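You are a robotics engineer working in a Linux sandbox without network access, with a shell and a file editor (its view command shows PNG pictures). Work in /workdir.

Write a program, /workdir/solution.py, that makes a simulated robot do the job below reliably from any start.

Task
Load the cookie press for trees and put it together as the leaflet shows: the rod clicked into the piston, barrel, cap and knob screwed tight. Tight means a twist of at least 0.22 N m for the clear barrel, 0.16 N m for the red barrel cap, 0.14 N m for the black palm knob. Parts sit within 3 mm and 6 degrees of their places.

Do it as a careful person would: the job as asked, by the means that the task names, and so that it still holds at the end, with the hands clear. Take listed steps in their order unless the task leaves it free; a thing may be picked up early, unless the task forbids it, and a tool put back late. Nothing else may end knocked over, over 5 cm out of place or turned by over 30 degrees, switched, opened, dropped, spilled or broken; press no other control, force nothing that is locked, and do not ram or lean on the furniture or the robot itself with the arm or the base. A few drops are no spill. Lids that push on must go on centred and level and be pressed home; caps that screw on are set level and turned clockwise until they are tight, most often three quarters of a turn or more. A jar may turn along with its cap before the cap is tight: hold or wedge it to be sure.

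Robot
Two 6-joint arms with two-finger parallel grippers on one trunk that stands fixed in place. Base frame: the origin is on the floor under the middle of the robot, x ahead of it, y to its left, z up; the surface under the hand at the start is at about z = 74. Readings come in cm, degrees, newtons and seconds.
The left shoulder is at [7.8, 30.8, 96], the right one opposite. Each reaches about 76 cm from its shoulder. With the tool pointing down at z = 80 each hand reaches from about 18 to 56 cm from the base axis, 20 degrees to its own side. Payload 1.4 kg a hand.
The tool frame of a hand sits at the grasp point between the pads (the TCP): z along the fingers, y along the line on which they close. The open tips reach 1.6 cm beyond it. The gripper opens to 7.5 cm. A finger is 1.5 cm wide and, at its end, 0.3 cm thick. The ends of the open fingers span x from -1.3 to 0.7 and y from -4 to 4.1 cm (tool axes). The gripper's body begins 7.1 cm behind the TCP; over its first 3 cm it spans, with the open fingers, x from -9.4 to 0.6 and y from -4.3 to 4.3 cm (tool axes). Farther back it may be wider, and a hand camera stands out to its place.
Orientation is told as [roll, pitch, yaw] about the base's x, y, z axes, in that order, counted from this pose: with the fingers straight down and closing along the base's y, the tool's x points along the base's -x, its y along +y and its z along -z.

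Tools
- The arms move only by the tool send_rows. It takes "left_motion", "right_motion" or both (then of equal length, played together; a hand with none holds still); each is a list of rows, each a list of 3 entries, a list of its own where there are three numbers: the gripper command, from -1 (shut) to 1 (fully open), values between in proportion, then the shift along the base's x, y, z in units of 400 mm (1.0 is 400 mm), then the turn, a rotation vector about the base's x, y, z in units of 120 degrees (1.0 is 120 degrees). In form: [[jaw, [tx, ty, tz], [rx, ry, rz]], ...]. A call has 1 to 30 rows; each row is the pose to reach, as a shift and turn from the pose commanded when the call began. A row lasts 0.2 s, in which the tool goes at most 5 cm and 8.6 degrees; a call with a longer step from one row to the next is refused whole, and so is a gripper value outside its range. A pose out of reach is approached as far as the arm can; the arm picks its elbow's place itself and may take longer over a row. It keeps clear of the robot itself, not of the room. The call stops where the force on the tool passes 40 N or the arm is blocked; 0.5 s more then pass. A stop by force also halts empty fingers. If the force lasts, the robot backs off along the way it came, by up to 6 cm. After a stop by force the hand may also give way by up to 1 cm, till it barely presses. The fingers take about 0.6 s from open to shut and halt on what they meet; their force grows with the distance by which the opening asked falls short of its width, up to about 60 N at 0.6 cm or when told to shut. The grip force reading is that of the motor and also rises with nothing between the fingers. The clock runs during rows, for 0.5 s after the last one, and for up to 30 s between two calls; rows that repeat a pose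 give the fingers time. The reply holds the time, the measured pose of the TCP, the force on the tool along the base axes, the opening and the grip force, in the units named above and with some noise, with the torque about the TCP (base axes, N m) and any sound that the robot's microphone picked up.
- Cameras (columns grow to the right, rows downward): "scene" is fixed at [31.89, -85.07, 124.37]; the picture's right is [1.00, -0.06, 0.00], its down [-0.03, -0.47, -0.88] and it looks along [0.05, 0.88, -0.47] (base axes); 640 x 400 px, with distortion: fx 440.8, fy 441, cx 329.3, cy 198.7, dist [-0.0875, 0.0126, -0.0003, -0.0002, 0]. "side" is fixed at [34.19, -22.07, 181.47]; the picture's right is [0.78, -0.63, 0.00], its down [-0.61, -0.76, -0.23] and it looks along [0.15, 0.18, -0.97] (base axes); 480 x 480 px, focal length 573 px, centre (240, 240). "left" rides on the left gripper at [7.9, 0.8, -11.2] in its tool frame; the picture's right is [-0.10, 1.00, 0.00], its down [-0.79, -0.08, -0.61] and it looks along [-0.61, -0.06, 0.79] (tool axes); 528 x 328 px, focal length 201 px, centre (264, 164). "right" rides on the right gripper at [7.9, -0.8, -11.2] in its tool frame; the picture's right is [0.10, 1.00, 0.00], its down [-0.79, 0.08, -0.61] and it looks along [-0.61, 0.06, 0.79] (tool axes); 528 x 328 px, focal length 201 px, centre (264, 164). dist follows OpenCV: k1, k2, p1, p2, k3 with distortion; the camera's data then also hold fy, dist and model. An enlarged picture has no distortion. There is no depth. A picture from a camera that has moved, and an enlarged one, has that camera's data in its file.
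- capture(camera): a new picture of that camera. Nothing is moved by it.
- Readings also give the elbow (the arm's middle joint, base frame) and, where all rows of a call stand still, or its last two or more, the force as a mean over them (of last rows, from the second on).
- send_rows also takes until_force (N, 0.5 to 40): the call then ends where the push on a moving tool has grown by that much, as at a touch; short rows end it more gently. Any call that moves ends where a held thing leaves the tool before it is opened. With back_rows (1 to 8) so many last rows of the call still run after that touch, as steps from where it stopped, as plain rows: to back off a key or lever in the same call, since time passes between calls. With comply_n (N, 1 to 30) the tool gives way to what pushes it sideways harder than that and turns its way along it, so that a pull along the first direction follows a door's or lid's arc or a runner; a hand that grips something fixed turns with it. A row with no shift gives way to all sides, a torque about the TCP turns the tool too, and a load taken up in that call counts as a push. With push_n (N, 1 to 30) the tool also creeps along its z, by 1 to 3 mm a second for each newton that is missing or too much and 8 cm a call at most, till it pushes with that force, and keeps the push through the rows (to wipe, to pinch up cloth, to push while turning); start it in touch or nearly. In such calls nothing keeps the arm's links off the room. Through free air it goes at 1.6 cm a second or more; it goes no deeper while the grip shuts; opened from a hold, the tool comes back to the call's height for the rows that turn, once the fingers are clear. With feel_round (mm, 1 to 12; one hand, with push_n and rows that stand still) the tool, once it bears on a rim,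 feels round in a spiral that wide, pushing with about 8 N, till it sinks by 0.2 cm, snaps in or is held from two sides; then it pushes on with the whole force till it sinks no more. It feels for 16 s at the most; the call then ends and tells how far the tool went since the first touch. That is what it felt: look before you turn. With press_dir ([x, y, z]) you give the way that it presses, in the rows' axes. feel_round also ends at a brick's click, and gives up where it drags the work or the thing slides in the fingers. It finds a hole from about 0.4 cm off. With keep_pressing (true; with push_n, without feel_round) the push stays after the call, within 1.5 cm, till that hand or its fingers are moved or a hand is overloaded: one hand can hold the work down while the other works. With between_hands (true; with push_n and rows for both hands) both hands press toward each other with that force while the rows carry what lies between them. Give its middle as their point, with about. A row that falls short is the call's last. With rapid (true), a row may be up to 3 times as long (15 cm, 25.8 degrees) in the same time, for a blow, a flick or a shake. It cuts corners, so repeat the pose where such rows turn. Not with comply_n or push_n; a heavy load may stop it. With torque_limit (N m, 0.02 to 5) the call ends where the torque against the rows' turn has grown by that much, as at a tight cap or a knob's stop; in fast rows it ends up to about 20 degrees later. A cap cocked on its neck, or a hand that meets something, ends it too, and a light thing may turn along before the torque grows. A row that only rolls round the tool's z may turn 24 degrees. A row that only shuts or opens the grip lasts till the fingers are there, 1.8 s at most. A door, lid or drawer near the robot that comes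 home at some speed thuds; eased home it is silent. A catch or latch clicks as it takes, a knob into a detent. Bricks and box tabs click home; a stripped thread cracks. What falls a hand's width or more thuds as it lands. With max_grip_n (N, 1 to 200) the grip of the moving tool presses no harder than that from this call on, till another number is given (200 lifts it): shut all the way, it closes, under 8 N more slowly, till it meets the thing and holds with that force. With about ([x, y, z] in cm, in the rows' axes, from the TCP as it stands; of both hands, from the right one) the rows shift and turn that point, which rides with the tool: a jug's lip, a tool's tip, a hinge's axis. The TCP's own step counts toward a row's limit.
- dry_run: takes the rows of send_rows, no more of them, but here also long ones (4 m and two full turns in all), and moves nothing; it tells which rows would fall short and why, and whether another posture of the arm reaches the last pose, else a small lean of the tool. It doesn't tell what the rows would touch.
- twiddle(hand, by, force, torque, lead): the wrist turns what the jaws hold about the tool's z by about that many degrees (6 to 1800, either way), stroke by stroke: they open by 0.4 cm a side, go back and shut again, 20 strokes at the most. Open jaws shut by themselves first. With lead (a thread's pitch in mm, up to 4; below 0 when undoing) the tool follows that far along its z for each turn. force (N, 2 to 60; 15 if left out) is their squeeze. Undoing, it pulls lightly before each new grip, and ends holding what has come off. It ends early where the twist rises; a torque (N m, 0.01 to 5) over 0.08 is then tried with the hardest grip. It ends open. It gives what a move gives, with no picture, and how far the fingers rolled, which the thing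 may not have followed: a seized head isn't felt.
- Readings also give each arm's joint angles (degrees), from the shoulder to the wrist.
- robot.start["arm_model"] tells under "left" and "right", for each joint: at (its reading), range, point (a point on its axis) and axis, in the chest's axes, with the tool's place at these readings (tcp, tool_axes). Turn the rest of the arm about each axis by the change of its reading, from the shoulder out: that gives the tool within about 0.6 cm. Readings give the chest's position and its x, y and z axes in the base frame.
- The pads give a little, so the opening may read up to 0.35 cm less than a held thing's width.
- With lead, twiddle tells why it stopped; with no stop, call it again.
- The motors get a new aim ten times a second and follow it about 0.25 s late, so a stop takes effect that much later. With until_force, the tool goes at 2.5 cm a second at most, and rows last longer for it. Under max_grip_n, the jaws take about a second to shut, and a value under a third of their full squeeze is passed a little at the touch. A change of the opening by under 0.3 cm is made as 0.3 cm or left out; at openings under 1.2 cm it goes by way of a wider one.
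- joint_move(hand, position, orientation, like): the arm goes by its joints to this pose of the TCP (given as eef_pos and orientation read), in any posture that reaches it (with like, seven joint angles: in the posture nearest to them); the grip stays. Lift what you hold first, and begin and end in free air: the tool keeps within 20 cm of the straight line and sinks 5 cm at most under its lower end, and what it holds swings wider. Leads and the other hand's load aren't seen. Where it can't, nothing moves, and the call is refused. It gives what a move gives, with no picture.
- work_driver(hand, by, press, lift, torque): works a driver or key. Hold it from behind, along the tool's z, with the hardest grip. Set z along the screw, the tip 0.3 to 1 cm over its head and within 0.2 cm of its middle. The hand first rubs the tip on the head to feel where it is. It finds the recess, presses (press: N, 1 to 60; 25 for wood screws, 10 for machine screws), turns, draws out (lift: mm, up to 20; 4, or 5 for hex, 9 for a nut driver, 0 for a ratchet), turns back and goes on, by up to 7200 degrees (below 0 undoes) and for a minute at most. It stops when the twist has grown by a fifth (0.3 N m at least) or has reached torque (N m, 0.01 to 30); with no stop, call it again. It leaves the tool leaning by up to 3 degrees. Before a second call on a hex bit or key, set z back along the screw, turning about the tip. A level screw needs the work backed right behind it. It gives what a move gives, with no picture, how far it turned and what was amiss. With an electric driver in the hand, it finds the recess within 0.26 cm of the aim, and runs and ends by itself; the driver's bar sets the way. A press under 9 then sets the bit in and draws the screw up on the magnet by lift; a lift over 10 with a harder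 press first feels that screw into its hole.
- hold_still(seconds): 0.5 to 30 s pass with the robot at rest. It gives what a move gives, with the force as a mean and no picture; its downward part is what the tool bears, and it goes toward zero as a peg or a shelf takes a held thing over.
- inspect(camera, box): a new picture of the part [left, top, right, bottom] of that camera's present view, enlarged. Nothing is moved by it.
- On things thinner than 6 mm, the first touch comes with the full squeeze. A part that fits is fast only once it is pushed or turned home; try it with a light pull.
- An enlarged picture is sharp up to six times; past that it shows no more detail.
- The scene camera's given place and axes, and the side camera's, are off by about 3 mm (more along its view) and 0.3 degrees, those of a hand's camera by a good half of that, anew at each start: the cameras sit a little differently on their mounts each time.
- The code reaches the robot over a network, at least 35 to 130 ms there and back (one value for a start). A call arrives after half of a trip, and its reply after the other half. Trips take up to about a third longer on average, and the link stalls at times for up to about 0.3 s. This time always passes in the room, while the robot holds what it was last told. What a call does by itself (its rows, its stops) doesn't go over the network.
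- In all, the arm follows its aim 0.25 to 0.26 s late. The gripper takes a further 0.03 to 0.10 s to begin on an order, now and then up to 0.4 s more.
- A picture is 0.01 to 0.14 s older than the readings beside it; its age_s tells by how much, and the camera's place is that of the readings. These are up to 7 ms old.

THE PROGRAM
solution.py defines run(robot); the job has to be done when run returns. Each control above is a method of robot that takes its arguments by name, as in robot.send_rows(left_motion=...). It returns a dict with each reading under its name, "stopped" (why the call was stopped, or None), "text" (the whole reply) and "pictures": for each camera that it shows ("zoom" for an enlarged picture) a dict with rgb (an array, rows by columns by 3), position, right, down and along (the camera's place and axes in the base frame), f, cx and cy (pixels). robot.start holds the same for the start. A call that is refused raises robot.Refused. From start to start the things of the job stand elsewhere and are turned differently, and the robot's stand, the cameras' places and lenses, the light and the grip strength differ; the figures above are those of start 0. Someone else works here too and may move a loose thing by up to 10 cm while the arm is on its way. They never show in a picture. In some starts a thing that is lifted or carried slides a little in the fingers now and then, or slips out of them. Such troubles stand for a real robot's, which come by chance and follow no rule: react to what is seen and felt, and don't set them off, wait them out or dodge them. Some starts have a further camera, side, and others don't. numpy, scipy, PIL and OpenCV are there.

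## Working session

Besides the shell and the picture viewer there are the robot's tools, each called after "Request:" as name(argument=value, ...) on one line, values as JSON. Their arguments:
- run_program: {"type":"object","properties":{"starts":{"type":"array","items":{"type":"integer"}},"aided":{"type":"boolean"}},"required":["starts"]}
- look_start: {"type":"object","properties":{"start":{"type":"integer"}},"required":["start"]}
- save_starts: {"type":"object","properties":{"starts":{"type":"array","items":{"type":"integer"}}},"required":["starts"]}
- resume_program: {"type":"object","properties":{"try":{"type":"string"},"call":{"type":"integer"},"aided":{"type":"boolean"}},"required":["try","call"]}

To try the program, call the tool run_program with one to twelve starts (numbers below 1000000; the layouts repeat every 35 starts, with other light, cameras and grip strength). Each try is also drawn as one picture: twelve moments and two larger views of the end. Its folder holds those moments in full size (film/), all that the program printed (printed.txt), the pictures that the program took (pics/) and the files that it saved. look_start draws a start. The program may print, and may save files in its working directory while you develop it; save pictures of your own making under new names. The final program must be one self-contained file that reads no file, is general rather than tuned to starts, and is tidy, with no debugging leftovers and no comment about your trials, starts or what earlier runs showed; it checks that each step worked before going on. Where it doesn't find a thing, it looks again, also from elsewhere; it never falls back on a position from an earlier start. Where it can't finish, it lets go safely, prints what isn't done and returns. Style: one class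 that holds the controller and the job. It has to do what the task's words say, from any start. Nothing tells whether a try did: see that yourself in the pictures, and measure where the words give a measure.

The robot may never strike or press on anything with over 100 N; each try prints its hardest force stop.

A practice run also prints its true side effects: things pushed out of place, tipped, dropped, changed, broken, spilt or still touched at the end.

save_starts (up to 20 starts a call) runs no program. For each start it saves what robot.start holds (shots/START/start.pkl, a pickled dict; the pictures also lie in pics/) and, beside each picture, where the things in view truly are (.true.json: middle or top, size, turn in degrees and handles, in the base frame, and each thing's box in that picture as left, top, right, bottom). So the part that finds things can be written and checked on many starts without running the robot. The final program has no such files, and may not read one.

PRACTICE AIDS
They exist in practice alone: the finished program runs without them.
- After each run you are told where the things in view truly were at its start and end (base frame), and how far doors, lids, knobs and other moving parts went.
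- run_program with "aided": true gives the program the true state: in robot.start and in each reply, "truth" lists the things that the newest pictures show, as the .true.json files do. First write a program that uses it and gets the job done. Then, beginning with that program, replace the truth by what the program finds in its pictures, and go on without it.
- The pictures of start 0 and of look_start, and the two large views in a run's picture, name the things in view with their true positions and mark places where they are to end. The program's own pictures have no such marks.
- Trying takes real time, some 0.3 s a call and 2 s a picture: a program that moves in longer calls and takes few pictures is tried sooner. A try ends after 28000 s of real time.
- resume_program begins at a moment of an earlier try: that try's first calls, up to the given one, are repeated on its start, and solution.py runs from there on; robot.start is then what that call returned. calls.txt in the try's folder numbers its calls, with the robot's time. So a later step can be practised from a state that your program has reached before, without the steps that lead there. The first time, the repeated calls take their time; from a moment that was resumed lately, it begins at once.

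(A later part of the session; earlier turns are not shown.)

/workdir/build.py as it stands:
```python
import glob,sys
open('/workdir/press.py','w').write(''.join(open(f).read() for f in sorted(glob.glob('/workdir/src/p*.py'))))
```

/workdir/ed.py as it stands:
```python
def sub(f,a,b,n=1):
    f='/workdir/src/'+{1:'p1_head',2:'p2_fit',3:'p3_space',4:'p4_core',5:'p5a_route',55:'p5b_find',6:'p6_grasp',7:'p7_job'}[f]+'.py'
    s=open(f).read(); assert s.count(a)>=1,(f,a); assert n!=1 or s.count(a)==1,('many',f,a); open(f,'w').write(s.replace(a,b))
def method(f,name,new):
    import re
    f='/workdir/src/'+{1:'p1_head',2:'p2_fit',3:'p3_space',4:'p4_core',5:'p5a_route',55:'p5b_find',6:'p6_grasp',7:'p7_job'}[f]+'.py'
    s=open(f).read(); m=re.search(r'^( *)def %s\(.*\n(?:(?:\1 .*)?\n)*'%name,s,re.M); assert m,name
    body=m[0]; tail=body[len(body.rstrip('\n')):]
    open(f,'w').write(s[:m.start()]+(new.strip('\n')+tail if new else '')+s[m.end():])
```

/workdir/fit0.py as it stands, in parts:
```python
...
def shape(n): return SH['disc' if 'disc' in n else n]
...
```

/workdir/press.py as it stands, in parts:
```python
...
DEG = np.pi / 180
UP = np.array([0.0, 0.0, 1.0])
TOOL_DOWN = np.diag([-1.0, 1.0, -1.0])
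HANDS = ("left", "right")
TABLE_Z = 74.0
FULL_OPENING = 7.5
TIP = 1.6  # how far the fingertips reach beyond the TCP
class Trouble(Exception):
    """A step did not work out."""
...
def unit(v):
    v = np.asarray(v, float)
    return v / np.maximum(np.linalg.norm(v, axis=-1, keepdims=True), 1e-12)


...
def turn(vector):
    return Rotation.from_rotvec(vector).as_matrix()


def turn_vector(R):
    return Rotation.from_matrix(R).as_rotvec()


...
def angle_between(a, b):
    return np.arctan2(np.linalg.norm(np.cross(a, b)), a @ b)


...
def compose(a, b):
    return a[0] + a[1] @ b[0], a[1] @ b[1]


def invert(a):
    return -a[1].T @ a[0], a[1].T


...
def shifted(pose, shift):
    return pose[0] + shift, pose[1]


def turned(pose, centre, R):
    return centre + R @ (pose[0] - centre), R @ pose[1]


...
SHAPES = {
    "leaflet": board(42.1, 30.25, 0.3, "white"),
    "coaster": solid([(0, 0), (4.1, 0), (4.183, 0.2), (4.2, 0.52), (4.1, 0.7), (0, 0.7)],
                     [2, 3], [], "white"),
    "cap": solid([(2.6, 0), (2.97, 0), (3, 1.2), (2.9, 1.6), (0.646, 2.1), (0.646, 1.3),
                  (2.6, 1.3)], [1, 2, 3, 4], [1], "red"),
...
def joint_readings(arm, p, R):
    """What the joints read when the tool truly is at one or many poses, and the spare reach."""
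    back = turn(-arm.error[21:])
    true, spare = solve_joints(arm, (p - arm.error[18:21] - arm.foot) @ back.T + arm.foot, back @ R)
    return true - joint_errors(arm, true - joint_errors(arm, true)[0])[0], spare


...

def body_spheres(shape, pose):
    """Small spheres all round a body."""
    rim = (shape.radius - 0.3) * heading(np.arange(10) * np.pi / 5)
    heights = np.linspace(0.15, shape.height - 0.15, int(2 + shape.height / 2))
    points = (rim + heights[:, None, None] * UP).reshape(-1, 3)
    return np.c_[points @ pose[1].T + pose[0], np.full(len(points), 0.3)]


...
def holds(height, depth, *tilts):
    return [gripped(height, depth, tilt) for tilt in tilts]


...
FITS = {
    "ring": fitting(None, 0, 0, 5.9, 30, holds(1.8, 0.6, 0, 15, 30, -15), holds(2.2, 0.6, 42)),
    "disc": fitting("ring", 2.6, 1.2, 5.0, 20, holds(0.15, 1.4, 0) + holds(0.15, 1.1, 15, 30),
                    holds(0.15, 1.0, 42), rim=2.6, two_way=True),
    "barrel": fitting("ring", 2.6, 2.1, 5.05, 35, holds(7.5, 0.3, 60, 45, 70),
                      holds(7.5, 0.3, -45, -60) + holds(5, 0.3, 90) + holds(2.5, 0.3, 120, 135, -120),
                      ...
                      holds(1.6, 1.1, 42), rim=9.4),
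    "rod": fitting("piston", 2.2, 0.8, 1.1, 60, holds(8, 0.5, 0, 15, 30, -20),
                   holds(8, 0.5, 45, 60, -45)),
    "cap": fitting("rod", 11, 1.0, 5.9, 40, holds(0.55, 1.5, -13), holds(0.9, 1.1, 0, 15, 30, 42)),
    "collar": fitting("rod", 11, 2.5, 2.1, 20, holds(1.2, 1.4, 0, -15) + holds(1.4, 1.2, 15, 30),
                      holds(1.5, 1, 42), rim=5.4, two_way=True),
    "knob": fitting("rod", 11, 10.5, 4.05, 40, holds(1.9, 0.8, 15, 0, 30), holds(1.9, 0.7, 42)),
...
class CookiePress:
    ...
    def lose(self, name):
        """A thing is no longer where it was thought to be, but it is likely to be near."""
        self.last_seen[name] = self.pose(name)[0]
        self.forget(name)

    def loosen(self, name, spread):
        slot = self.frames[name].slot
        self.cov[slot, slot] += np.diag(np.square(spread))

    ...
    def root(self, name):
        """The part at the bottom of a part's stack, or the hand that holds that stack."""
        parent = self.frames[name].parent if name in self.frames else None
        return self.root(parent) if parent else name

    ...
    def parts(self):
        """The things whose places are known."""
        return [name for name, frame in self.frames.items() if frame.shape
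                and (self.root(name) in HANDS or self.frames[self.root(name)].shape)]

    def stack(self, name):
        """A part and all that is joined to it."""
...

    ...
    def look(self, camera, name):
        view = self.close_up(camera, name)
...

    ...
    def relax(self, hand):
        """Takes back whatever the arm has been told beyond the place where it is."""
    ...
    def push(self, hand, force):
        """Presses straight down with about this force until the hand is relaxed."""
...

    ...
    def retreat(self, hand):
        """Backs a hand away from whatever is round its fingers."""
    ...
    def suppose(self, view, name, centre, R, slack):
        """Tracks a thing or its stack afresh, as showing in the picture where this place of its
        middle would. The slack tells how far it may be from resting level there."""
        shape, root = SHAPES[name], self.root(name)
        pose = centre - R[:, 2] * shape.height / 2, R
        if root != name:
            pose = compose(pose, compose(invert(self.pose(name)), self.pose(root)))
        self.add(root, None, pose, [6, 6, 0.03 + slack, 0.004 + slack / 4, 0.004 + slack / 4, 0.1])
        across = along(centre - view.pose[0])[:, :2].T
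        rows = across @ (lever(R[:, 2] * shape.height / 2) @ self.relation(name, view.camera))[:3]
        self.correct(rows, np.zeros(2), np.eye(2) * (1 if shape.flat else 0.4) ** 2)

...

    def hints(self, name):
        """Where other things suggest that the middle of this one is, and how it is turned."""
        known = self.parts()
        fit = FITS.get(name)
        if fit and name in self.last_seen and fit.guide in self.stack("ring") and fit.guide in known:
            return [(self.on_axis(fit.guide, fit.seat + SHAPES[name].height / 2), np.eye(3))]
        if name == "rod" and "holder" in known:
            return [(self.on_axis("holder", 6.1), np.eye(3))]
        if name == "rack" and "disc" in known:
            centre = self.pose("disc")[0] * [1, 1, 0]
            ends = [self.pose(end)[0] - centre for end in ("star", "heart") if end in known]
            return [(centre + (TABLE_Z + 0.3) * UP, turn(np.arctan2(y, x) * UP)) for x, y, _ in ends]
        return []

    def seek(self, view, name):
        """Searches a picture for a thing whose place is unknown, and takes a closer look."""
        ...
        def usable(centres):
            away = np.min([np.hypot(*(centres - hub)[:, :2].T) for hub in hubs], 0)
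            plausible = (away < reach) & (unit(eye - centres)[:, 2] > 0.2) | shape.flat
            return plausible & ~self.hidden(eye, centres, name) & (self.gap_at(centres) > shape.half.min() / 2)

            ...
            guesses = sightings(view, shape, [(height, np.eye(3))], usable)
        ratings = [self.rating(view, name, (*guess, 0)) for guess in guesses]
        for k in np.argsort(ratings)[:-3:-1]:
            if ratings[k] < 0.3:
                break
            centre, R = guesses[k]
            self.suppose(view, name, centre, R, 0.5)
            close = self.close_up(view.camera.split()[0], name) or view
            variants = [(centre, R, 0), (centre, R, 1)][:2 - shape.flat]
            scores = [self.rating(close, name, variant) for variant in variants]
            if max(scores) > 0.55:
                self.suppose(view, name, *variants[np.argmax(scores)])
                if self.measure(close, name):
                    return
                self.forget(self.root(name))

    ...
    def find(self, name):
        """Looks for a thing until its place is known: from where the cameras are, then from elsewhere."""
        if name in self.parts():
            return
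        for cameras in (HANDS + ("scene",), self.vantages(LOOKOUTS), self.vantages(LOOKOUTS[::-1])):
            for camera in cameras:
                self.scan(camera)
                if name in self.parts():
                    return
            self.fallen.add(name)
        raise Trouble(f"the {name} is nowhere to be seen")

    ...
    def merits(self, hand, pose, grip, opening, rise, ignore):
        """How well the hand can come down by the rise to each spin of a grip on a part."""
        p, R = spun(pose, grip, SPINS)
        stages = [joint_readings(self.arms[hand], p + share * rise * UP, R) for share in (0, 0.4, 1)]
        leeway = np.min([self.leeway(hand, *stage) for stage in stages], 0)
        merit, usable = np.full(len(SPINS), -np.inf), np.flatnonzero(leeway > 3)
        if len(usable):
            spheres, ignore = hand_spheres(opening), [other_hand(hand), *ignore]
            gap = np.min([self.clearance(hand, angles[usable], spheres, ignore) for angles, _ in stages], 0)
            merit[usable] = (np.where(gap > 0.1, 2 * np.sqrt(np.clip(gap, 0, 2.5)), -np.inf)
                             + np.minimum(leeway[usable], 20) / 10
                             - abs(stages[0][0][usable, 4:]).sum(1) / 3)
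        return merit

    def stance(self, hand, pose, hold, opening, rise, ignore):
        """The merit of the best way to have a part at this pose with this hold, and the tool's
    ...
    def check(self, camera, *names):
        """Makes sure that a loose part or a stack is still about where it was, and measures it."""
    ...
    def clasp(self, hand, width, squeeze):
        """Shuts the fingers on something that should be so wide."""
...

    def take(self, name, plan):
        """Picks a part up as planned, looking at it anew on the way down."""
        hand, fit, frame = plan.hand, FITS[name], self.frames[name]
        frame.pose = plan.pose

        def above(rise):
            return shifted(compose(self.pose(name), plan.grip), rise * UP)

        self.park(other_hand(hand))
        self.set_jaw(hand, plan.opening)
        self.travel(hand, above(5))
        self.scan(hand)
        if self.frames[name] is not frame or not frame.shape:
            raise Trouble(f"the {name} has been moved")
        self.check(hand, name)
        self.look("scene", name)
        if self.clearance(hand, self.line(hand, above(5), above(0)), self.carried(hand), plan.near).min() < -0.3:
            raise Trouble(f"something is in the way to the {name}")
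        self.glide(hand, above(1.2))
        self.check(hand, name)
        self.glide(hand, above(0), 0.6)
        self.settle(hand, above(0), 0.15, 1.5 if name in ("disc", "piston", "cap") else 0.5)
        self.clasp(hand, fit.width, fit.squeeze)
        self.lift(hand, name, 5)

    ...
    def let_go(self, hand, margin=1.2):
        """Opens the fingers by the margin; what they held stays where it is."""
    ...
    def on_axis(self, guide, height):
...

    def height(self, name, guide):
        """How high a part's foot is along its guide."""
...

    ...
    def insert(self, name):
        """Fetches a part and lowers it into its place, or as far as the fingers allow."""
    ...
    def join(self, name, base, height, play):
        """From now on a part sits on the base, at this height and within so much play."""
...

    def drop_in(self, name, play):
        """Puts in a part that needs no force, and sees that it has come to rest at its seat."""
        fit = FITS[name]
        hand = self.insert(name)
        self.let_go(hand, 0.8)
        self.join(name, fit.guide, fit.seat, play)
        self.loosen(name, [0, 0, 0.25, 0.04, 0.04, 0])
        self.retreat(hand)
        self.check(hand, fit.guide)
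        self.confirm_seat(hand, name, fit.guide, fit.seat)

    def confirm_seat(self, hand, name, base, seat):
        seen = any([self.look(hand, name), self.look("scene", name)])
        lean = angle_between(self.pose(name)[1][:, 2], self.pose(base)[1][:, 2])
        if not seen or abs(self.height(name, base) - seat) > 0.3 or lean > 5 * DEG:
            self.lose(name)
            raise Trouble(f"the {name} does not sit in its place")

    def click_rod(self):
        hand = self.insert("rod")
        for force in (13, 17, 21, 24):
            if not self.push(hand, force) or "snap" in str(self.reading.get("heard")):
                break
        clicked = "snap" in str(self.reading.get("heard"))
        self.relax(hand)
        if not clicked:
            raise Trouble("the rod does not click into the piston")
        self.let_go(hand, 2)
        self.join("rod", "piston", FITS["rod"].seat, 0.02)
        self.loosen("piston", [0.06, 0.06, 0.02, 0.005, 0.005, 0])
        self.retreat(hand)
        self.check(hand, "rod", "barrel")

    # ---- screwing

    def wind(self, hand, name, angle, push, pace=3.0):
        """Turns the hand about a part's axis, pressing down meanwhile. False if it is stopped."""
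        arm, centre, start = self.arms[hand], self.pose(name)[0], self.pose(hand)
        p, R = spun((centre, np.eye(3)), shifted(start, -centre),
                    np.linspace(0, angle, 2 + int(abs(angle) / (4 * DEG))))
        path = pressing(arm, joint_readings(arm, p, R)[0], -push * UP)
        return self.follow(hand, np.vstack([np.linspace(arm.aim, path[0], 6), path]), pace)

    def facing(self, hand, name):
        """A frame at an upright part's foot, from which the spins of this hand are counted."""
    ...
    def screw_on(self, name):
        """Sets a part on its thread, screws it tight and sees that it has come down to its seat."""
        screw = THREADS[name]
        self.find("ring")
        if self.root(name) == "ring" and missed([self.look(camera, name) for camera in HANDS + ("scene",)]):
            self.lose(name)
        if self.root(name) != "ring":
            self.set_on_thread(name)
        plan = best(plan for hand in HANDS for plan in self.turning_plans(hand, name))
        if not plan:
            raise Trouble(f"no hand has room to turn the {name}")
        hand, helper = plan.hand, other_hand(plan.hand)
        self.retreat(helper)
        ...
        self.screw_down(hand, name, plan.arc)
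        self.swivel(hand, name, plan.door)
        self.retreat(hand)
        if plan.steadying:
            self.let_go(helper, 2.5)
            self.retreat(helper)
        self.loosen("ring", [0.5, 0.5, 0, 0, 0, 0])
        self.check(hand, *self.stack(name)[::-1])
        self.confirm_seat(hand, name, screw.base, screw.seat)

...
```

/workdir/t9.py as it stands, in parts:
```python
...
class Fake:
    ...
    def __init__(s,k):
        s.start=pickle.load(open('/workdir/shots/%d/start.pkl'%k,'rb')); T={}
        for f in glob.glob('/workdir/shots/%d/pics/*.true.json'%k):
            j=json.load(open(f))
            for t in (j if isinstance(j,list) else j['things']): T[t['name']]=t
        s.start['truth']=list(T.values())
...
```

```bash
cd /workdir && cat > /tmp/e1.py <<'EOF'
import sys; sys.path.insert(0,'/workdir')
from ed import *
sub(55,'unit(eye - centres)[:, 2] > 0.2','unit(eye - centres)[:, 2] > 0.15')
sub(55,'''            pose = compose(pose, compose(invert(self.pose(name)), self.pose(root)))
''','''            p, R_root = compose(pose, compose(invert(self.pose(name)), self.pose(root)))
            pose = p, turn(turn_vector(R_root))
''')
method(55,'hints','''
    def hints(self, name):
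        """Where other things suggest that the middle of this one is, and how it is turned."""
        known, hints = self.parts(), []
        if name in FITS and name in self.last_seen and FITS[name].guide in self.stack("ring"):
            hints.append((self.on_axis(FITS[name].guide, FITS[name].seat + SHAPES[name].height / 2), np.eye(3)))
        if name == "rod" and "holder" in known:
            hints.append((self.on_axis("holder", 6.1), np.eye(3)))
        for end in ("star", "heart") if name == "rack" and "disc" in known else ():
            if end in known:
                centre = np.r_[self.pose("disc")[0][:2], TABLE_Z + 0.3]
                x, y, _ = self.pose(end)[0] - centre
                hints.append((centre, turn(np.arctan2(y, x) * UP)))
        return hints
''')
sub(55,'''            variants = [(centre, R, 0), (centre, R, 1)][:2 - shape.flat]
''','''            variants = [(centre, R, 0), (centre, R, 1)][:2 - shape.flat]
            if name == "rod" and R[2, 2] < 0.5:
                variants.append((centre, R * [1, -1, -1], 0))
''')
method(7,'drop_in','''
    def drop_in(self, name, play):
        """Puts in a part that needs no force, and sees that it has come to rest at its seat."""
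        fit = FITS[name]
        self.find("ring")
        self.find(name)
        if self.root(name) == name and self.seated(name, fit.guide, fit.seat):
            self.join(name, fit.guide, fit.seat, play)
        if self.root(name) != "ring":
            hand = self.insert(name)
            self.let_go(hand, 0.8)
            self.join(name, fit.guide, fit.seat, play)
            self.loosen(name, [0, 0, 0.25, 0.04, 0.04, 0])
            self.retreat(hand)
            self.check(hand, fit.guide)
        self.confirm_seat(name, fit.guide, fit.seat)

    def seated(self, name, base, seat):
        (p, R), axis = self.pose(name), self.pose(base)[1][:, 2]
        return (abs(self.height(name, base) - seat) < 0.3 and angle_between(R[:, 2], axis) < 5 * DEG
                and np.linalg.norm(p - self.on_axis(base, seat)) < 0.6)
''')
method(7,'confirm_seat','''
    def confirm_seat(self, name, base, seat):
        if not any([self.look(camera, name) for camera in CAMERAS]) or not self.seated(name, base, seat):
            self.lose(name)
            raise Trouble(f"the {name} does not sit in its place")
''')
sub(7,'self.confirm_seat(hand, name, screw.base, screw.seat)','self.confirm_seat(name, screw.base, screw.seat)')
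sub(7,'for camera in HANDS + ("scene",)]','for camera in CAMERAS]')
sub(55,'(HANDS + ("scene",), self.vantages','(CAMERAS, self.vantages')
sub(1,'''HANDS = ("left", "right")
''','''HANDS = ("left", "right")
CAMERAS = HANDS + ("scene",)
''')
method(7,'click_rod','''
    def click_rod(self):
        """Pushes the rod home from above; held at a slant, it is stood in the socket and taken anew."""
        if self.root("rod") == "ring":
            return self.confirm_seat("rod", "piston", FITS["rod"].seat)
        hand = self.insert("rod")
        if self.pose(hand)[1][2, 2] > -np.cos(38 * DEG):
            self.let_go(hand, 2)
            self.retreat(hand)
            self.check(hand, "rod")
            hand = self.insert("rod")
        clicked = False
        for force in (13, 17, 21, 24):
            pushing = self.push(hand, force)
            clicked = "snap" in str(self.reading.get("heard"))
            if clicked or not pushing:
                break
        self.relax(hand)
        if not clicked:
            raise Trouble("the rod does not click into the piston")
        self.let_go(hand, 2)
        self.join("rod", "piston", FITS["rod"].seat, 0.02)
        self.loosen("piston", [0.06, 0.06, 0.02, 0.005, 0.005, 0])
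        self.retreat(hand)
        self.check(hand, "rod", "barrel")
''')
sub(3,'''holds(8, 0.5, 0, 15, 30, -20),
                   holds(8, 0.5, 45, 60, -45)),''','''
                   holds(8, 0.5, 0, 15, 30, -20) + holds(8, 1.2, 45, 60, -60)),''')
sub(3,'0.8, 1.1, 60, \n','0.8, 1.1, 60,\n')
sub(3,'''holds(1.2, 1.4, 0, -15) + holds(1.4, 1.2, 15, 30),
                      holds(1.5, 1, 42), rim=5.4, two_way=True),''','''
                      holds(1.2, 1.4, 0, -15) + holds(1.4, 1.2, 15, 30) + holds(1.2, 1.1, 55, -55),
                      holds(1.5, 1, 42), rim=5.4, two_way=True),''')
sub(3,'2.5, 2.1, 20, \n','2.5, 2.1, 20,\n')
sub(3,'''def body_spheres(''','''def grounding(p, R, opening):
    """How far tool poses are raised to keep the fingertips just off the table."""
    corners = np.array([(x, side * opening / 2, TIP) for x in (-0.5, 0.7) for side in (1, -1)])
    return np.clip(TABLE_Z + 0.15 - p[..., 2] - (R[..., 2, :] @ corners.T).min(-1), 0, 0.9)


def body_spheres(''')
sub(6,'''        stages = [joint_readings(self.arms[hand], p + share * rise * UP, R) for share in (0, 0.4, 1)]
''','''        raised = grounding(p, R, opening)
        stages = [joint_readings(self.arms[hand], p + np.outer(raised + share * rise, UP), R)
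                  for share in (0, 0.4, 1)]
''')
sub(6,'''        return merit

    def stance''','''        return merit - 4 * raised

    def stance''')
sub(6,'''            return shifted(compose(self.pose(name), plan.grip), rise * UP)
''','''            pose = compose(self.pose(name), plan.grip)
            return shifted(pose, (rise + grounding(*pose, plan.opening)) * UP)
''')
sub(6,'''        self.clasp(hand, fit.width, fit.squeeze)
''','''        if grounding(*above(-0.1), plan.opening) > 0.09:
            self.push(hand, 3)
        self.clasp(hand, fit.width, fit.squeeze)
        self.relax(hand)
''')
EOF
python /tmp/e1.py && python build.py && (for r in "range(0,9)" "range(9,18)" "range(18,27)" "range(27,35)"; do python t9.py "$r" > /tmp/t9_${r:6:2}.txt 2>&1 & done; wait; cat /tmp/t9_*.txt | sort -n | cut -c1-150 | sed 's/([0-9.]*)//g' | paste - - ); python - <<'EOF'
import sys; sys.path.insert(0,'/workdir')
from press import *
for n,f in FITS.items():
    out=[]
    for h in f.spare:
        z={'disc':2.2,'rod':.6}.get(n,0); p,R=compose((np.array([0,0,74.+z]),np.eye(3)),invert(h))
        c=np.array([(x,0,TIP) for x in(-.5,.7)]); out.append(round(float(p[2]+(c@R[2]).min()-74),2))
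    print(n,out)
EOF
```

```text
0 [35. -2.] l240 r90 l165	1 [ 32. -10.] r240 r255 r225
2 [ 35. -11.] r240 r240 r225	3 [29. -1.] l240 l240 r225
4 [29. -6.] l240 r255 l165	5 [29. -8.] l240 r255 r225
6 [31.  4.] l240 l240 r180	7 [34. -6.] l240 cap:l2.5 r240 r225
8 [29.  2.] l240 l240 l225	9 [35.  2.] l240 cap:r3.3 l90 r165
10 [ 33. -11.] barrel:VIAl r240 r255 r225	11 [31.  3.] l240 l240 l225
12 [29.  1.] BARREL:NONE[70.  1.] l240 l240 l225	13 [29. -9.] barrel:VIAl l240 r255 r225
14 [35. -2.] barrel:VIAl l240 r90 l165	15 [31.  2.] l240 l240 l225
16 [42.  1.] l225 l45 l120	17 [29. -3.] l240 r240 r225
18 [30.  2.] l240 l240 l225	19 [32.  4.] barrel:VIAr l240 l240 r165
20 [29. -1.] l240 l240 r225	21 [34.  5.] l240 dough:VIAr l240 l225
22 [29. -3.] l240 r240 r225	23 [33.  9.] l240 l240 l225
24 [35. -7.] r240 r240 r225	25 [30. -1.] l240 r240 r225
26 [29.  4.] l240 l240 l225	27 [29.  4.] l240 l240 l225
28 [31. -3.] barrel:VIAl l240 r240 r225	29 [29.  2.] l240 l240 l225
30 [32. -5.] l240 r240 r225	31 [33.  5.] l240 l240 l225
32 [31. -2.] l240 r240 r225	33 [33. -5.] l240 r240 r225
34 [33. -3.] l240 r240 l180	
ring [0.8, 0.65, 0.58, 0.7, 0.99]
disc [2.15, 1.69, 1.57, 1.44]
barrel [6.24, 6.09, 6.4, 6.23, 6.42, 4.3, 2.54, 2.92, 2.72]
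dough [6.2, 6.02, 5.73, 5.68, 5.82, 2.64, 3.1, 2.82, 3.3]
piston [1.0, 0.83, 0.69, 0.76]
rod [7.5, 7.36, 7.3, 7.4, 7.82, 7.79, 7.97]
cap [0.34, 0.4, 0.24, 0.12, 0.06]
collar [1.0, 0.88, 0.83, 0.7, 0.34, 0.5, 0.59]
knob [0.95, 1.1, 0.86, 0.76]
```

```bash
cd /workdir && ls && wc -l src/*.py press.py && cat solution.py && cat dev.py
```

```text
__pycache__
a1.py
a2.py
a3.py
b1.py
build.py
c1.py
c2.py
c3.py
cal0.pkl
cal0.py
d1.py
d2.py
dev.py
dev0.py
ed.py
ev
ex.py
fit0.py
g0.py
job.py
k1.py
kin0.py
lg
mont.py
off.py
offcal.pkl
pics
press.py
prof0.py
prof1.py
prof2.py
runs
shots
solution.py
src
start0
sv.py
t1.py
t10.py
t2.py
t3.py
t4.py
t5.py
t6.py
t7.py
t8.py
t9.py
v
   365 src/p1_head.py
   274 src/p2_fit.py
   161 src/p3_space.py
   316 src/p4_core.py
    88 src/p5a_route.py
   141 src/p5b_find.py
   207 src/p6_grasp.py
   403 src/p7_job.py
  1955 press.py
  3910 total
import sys; sys.path.insert(0,'/workdir')
from dev import *
def run(robot):
    Job(robot).main()
import os
os.environ.setdefault('OPENBLAS_NUM_THREADS','1')
import pickle,time,sys,traceback
import numpy as np, cv2
cv2.setNumThreads(1)
import press
from press import *
np.set_printoptions(precision=2,suppress=True,linewidth=170)
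NAMES={'foot ring':'ring','green tree disc':'disc','dough log':'dough','white piston':'piston','orange stop collar':'collar','clear barrel':'barrel','steel rod':'rod','red barrel cap':'cap','black palm knob':'knob','yellow star disc':'star','pink heart disc':'heart','white coaster':'coaster','leaflet':'leaflet'}
def truth_pose(t):
    S=SHAPES[NAMES[t['name']]]; c=np.array(t['centre'],float)
    if t['tilt']>45: ax=heading(np.radians(t['yaw']))
    else: ax=UP; c[2]=t['foot_top_z'][0]+S.height/2
    return c-ax*S.height/2,along(ax)
T0=time.time(); LIMIT=[50]
class TimeUp(Exception): pass
class Proxy:
    def __init__(s,robot,n=0):
        s.r=robot; s.start=robot.start; s.Refused=robot.Refused; s.n=n; s.f=open('log.txt','w',buffering=1); s.truth={}; s.t=robot.start.get('time_s',0)
        s.keep(robot.start)
    def keep(s,r):
        for t in r.get('truth') or []: s.truth[NAMES.get(t['name'],t['name'])]=t
    def log(s,*a): print(*a,file=s.f)
    def __getattr__(s,name):
        def call(**kw):
            if time.time()-T0>60*LIMIT[0]: raise TimeUp()
            try: r=getattr(s.r,name)(**kw)
            except s.Refused as e:
                s.log('REFUSED',name,e); raise
            s.n+=1; s.keep(r); s.t=r.get('time_s',s.t)
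            if name not in('capture','inspect'):
                h=kw.get('hand') or ('left' if 'left_motion' in kw else 'right')
                m=kw.get(h+'_motion'); o={k:v for k,v in kw.items() if 'motion' not in k}
                extra={k:v for k,v in r.items() if not k.startswith(('left_','right_','chest')) and 'allow' not in k and k not in('text','pictures','truth','time_s','stopped','stops so far')}
                if h+'_eef_pos' in r:
                    s.log('#%d t%.0f %s %s'%(s.n,s.t,name[:4],h[0]),('n%d j%.2f d%s'%(len(m),m[-1][0],np.array(m[-1][1])*40) if m else ''),o or '','p',r[h+'_eef_pos'],'F',r[h+'_contact_force'],'T',r[h+'_wrist_torque'],'w',r[h+'_gripper_width'],'g',r[h+'_grasp_force'],r['stopped'] or '',extra or '')
                if os.environ.get('VERB') or s.__dict__.get('verbose'): s.log('    TEXT',[l for l in r['text'].split('\n') if not l.startswith(('left','right','chest','time_s','truth'))])
            return r
        return call
class Dev(press.CookiePress):
    overlays=True
    def __init__(s,robot):
        super().__init__(Proxy(robot)); os.makedirs('ov',exist_ok=True)
    @classmethod
    def resume(cls,robot,path):
        s=cls.__new__(cls); d=pickle.load(open(path,'rb')); n=d.pop('_n'); s.__dict__.update(d); s.robot=Proxy(robot,n); os.makedirs('ov',exist_ok=True)
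        for k,f in s.frames.items(): f.shape=f.shape and SHAPES.get(k)
        return s
    def log(s,*a): s.robot.log(*a)
    def checkpoint(s,tag,quiet=False):
        d={k:v for k,v in s.__dict__.items() if k not in('robot','last_fit')}; d['_n']=s.robot.n
        pickle.dump(d,open('ck_%s.pkl'%tag,'wb')); s.log('CHECKPOINT',tag,'call',s.robot.n)
    def from_truth(s):
        for n,t in s.robot.truth.items():
            if n in SHAPES and n!='leaflet': s.add(n,None,truth_pose(t),[.06,.06,.02,.002,.002,.02])
        if 'rod' in s.frames: s.add('holder',None,(s.pose('rod')[0]-.6*UP,np.eye(3)),[.1,.1,.02,.002,.002,.02])
    def rest(s,name,p,R,doubt): s.add(name,None,(p,R),[doubt,doubt,.03,.004,.004,doubt/5*(abs(R[2,2])<.5)])
    def show(s,name):
        p,R=s.pose(name); t=s.robot.truth.get(name); c=p+R[:,2]*SHAPES[name].height/2
        return '%s c%s tilt %.1f'%(name,c,angle_between(R[:,2],UP)/DEG)+(' true %s tilt %s yaw %s'%(t['centre'],t['tilt'],t['yaw']) if t else '')
    def draw(s,view,names,tag):
        im=view.rgb.copy(); view.pose=s.pose(view.camera)
        for name in names:
            pose=s.pose(name); e=visible_outline(view,SHAPES[name],pose,lambda p:s.hidden(view.pose[0],p,name),260)
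            for x,y in np.round(project(view,e.points@pose[1].T+pose[0])).astype(int): im[y:y+1,x:x+1]=(0,255,0) if name!='disc' else (255,0,255)
        cv2.putText(im,tag,(3,im.shape[0]-6),0,.45,(255,255,0),1)
        cv2.imwrite('ov/%03d_%s.png'%(s.robot.n,names[0] if names else 'x'),im[...,::-1])
    def fit(s,view,name):
        s.last_fit=super().fit(view,name); return s.last_fit
    def measure(s,view,name):
        t=time.process_time(); ok=super().measure(view,name); f=s.last_fit
        if f is None: return ok
        tag='%s %s '%(view.camera[:5],name)+('none' if f is None else 'sup %.2f sur %.0f m%.1f sh%.1f'%(f.support,f.surprise,f.match,f.share))+('' if ok else ' REJECT')
        s.log('  @%d'%s.robot.n,tag,'' if f is None else 'd%s r%s'%(f.motion[:3],f.motion[3:]/DEG),s.show(name),'%.2fs'%(time.process_time()-t))
        if s.overlays:
            old=s.frames[name].pose
            if not ok and f is not None:
                base=s.pose(s.frames[name].parent); s.frames[name].pose=compose(invert(base),nudged(s.pose(name),f.motion))
            s.draw(view,[name],tag); s.frames[name].pose=old
        return ok
def tool(yaw,tilt=0):
    return turn(UP*yaw*DEG)@turn([0,-tilt*DEG,0])@TOOL_DOWN
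class Job(Dev):
    """the production job with logs and a checkpoint before each step"""
    def attempt(s,title,step,*a):
        k=s.__dict__.setdefault('k',0); s.checkpoint('%d'%k,quiet=True); s.log('STEP',k,title,'t%.0f wall %.0f'%(s.robot.t,(time.time()-T0)/60)); s.k=k+1
        def logged(*a):
            try: step(*a)
            except (Trouble,s.robot.Refused) as e:
                s.log('TROUBLE',e,'|',' < '.join('%s:%d'%(f.name,f.lineno) for f in traceback.extract_tb(e.__traceback__)[:0:-1])); raise
        return super().attempt(title,logged,*a)
    def steps(s):
        return super().steps()[s.__dict__.get('k',0):s.__dict__.get('until',99)]
    def take(s,name,plan):
        s.log('TAKE',name,plan.hand,'merit %.1f'%plan.merit,'tool z',(s.pose(name)[1]@plan.grip[1])[:,2]); super().take(name,plan)
    def regrip(s,hand,name,spin):
        s.log('REGRIP',name,hand,'%.0f'%(spin/DEG)); super().regrip(hand,name,spin)
        T=s.robot.truth
        if T: s.log('  YAWS',*['%s y%s z%s xy%s|'%(n,T[n]['yaw'],T[n]['foot_top_z'][0],T[n]['centre'][:2]) for n in (name,THREADS[name].base) if n in T],'est h %.2f'%s.height(name,THREADS[name].base))
    def forget(s,name):
        if sys._getframe(1).f_code.co_name not in('rating','seek'): s.log('FORGET',name,sys._getframe(1).f_code.co_name)
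        super().forget(name)
    def set_down(s,hand,goal):
        s.log('SETDOWN',s.arms[hand].held,hand,goal[0],goal[1][:,2]); super().set_down(hand,goal)
    def mind_ends(s):
        s.log('ENDS h %.2f'%s.height('barrel','ring'),s.show('barrel')); super().mind_ends()
    def wiggle(s,hand,fit,depth):
        s.log('WIGGLE',s.arms[hand].held,'h %.2f'%s.height(s.arms[hand].held,fit.guide)); r=super().wiggle(hand,fit,depth); s.log('WIGGLED',r,'h %.2f'%s.height(s.arms[hand].held,fit.guide)); return r
    def tighten(s,hand,name,arc):
        s.log('TIGHTEN',name); r=super().tighten(hand,name,arc); s.log('TIGHTENED',name,r); return r
    def play(s,hand,poses,start,**o):
        r=super().play(hand,poses,start,**o); a=s.arms[hand]; e=linkage(a,a.aim).p-a.read[0]
        if not r: s.log('SHORT',[l for l in s.reading['text'].split('\n') if not l.startswith(('left','right','chest','time_s','truth'))][:3])
        if np.linalg.norm(e)>1.3+np.linalg.norm(a.force)/3: s.log('STALE',hand,e,a.force)
        return r
    def fetch(s,name,goal):
        s.log('FETCH',name); return super().fetch(name,goal)
    def main(s):
        try: s.work()
        except Exception: s.log('CRASH',traceback.format_exc()); print('CRASH',traceback.format_exc()[-300:])
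        s.log('END t%.0f calls %d'%(s.robot.t,s.robot.n))
```

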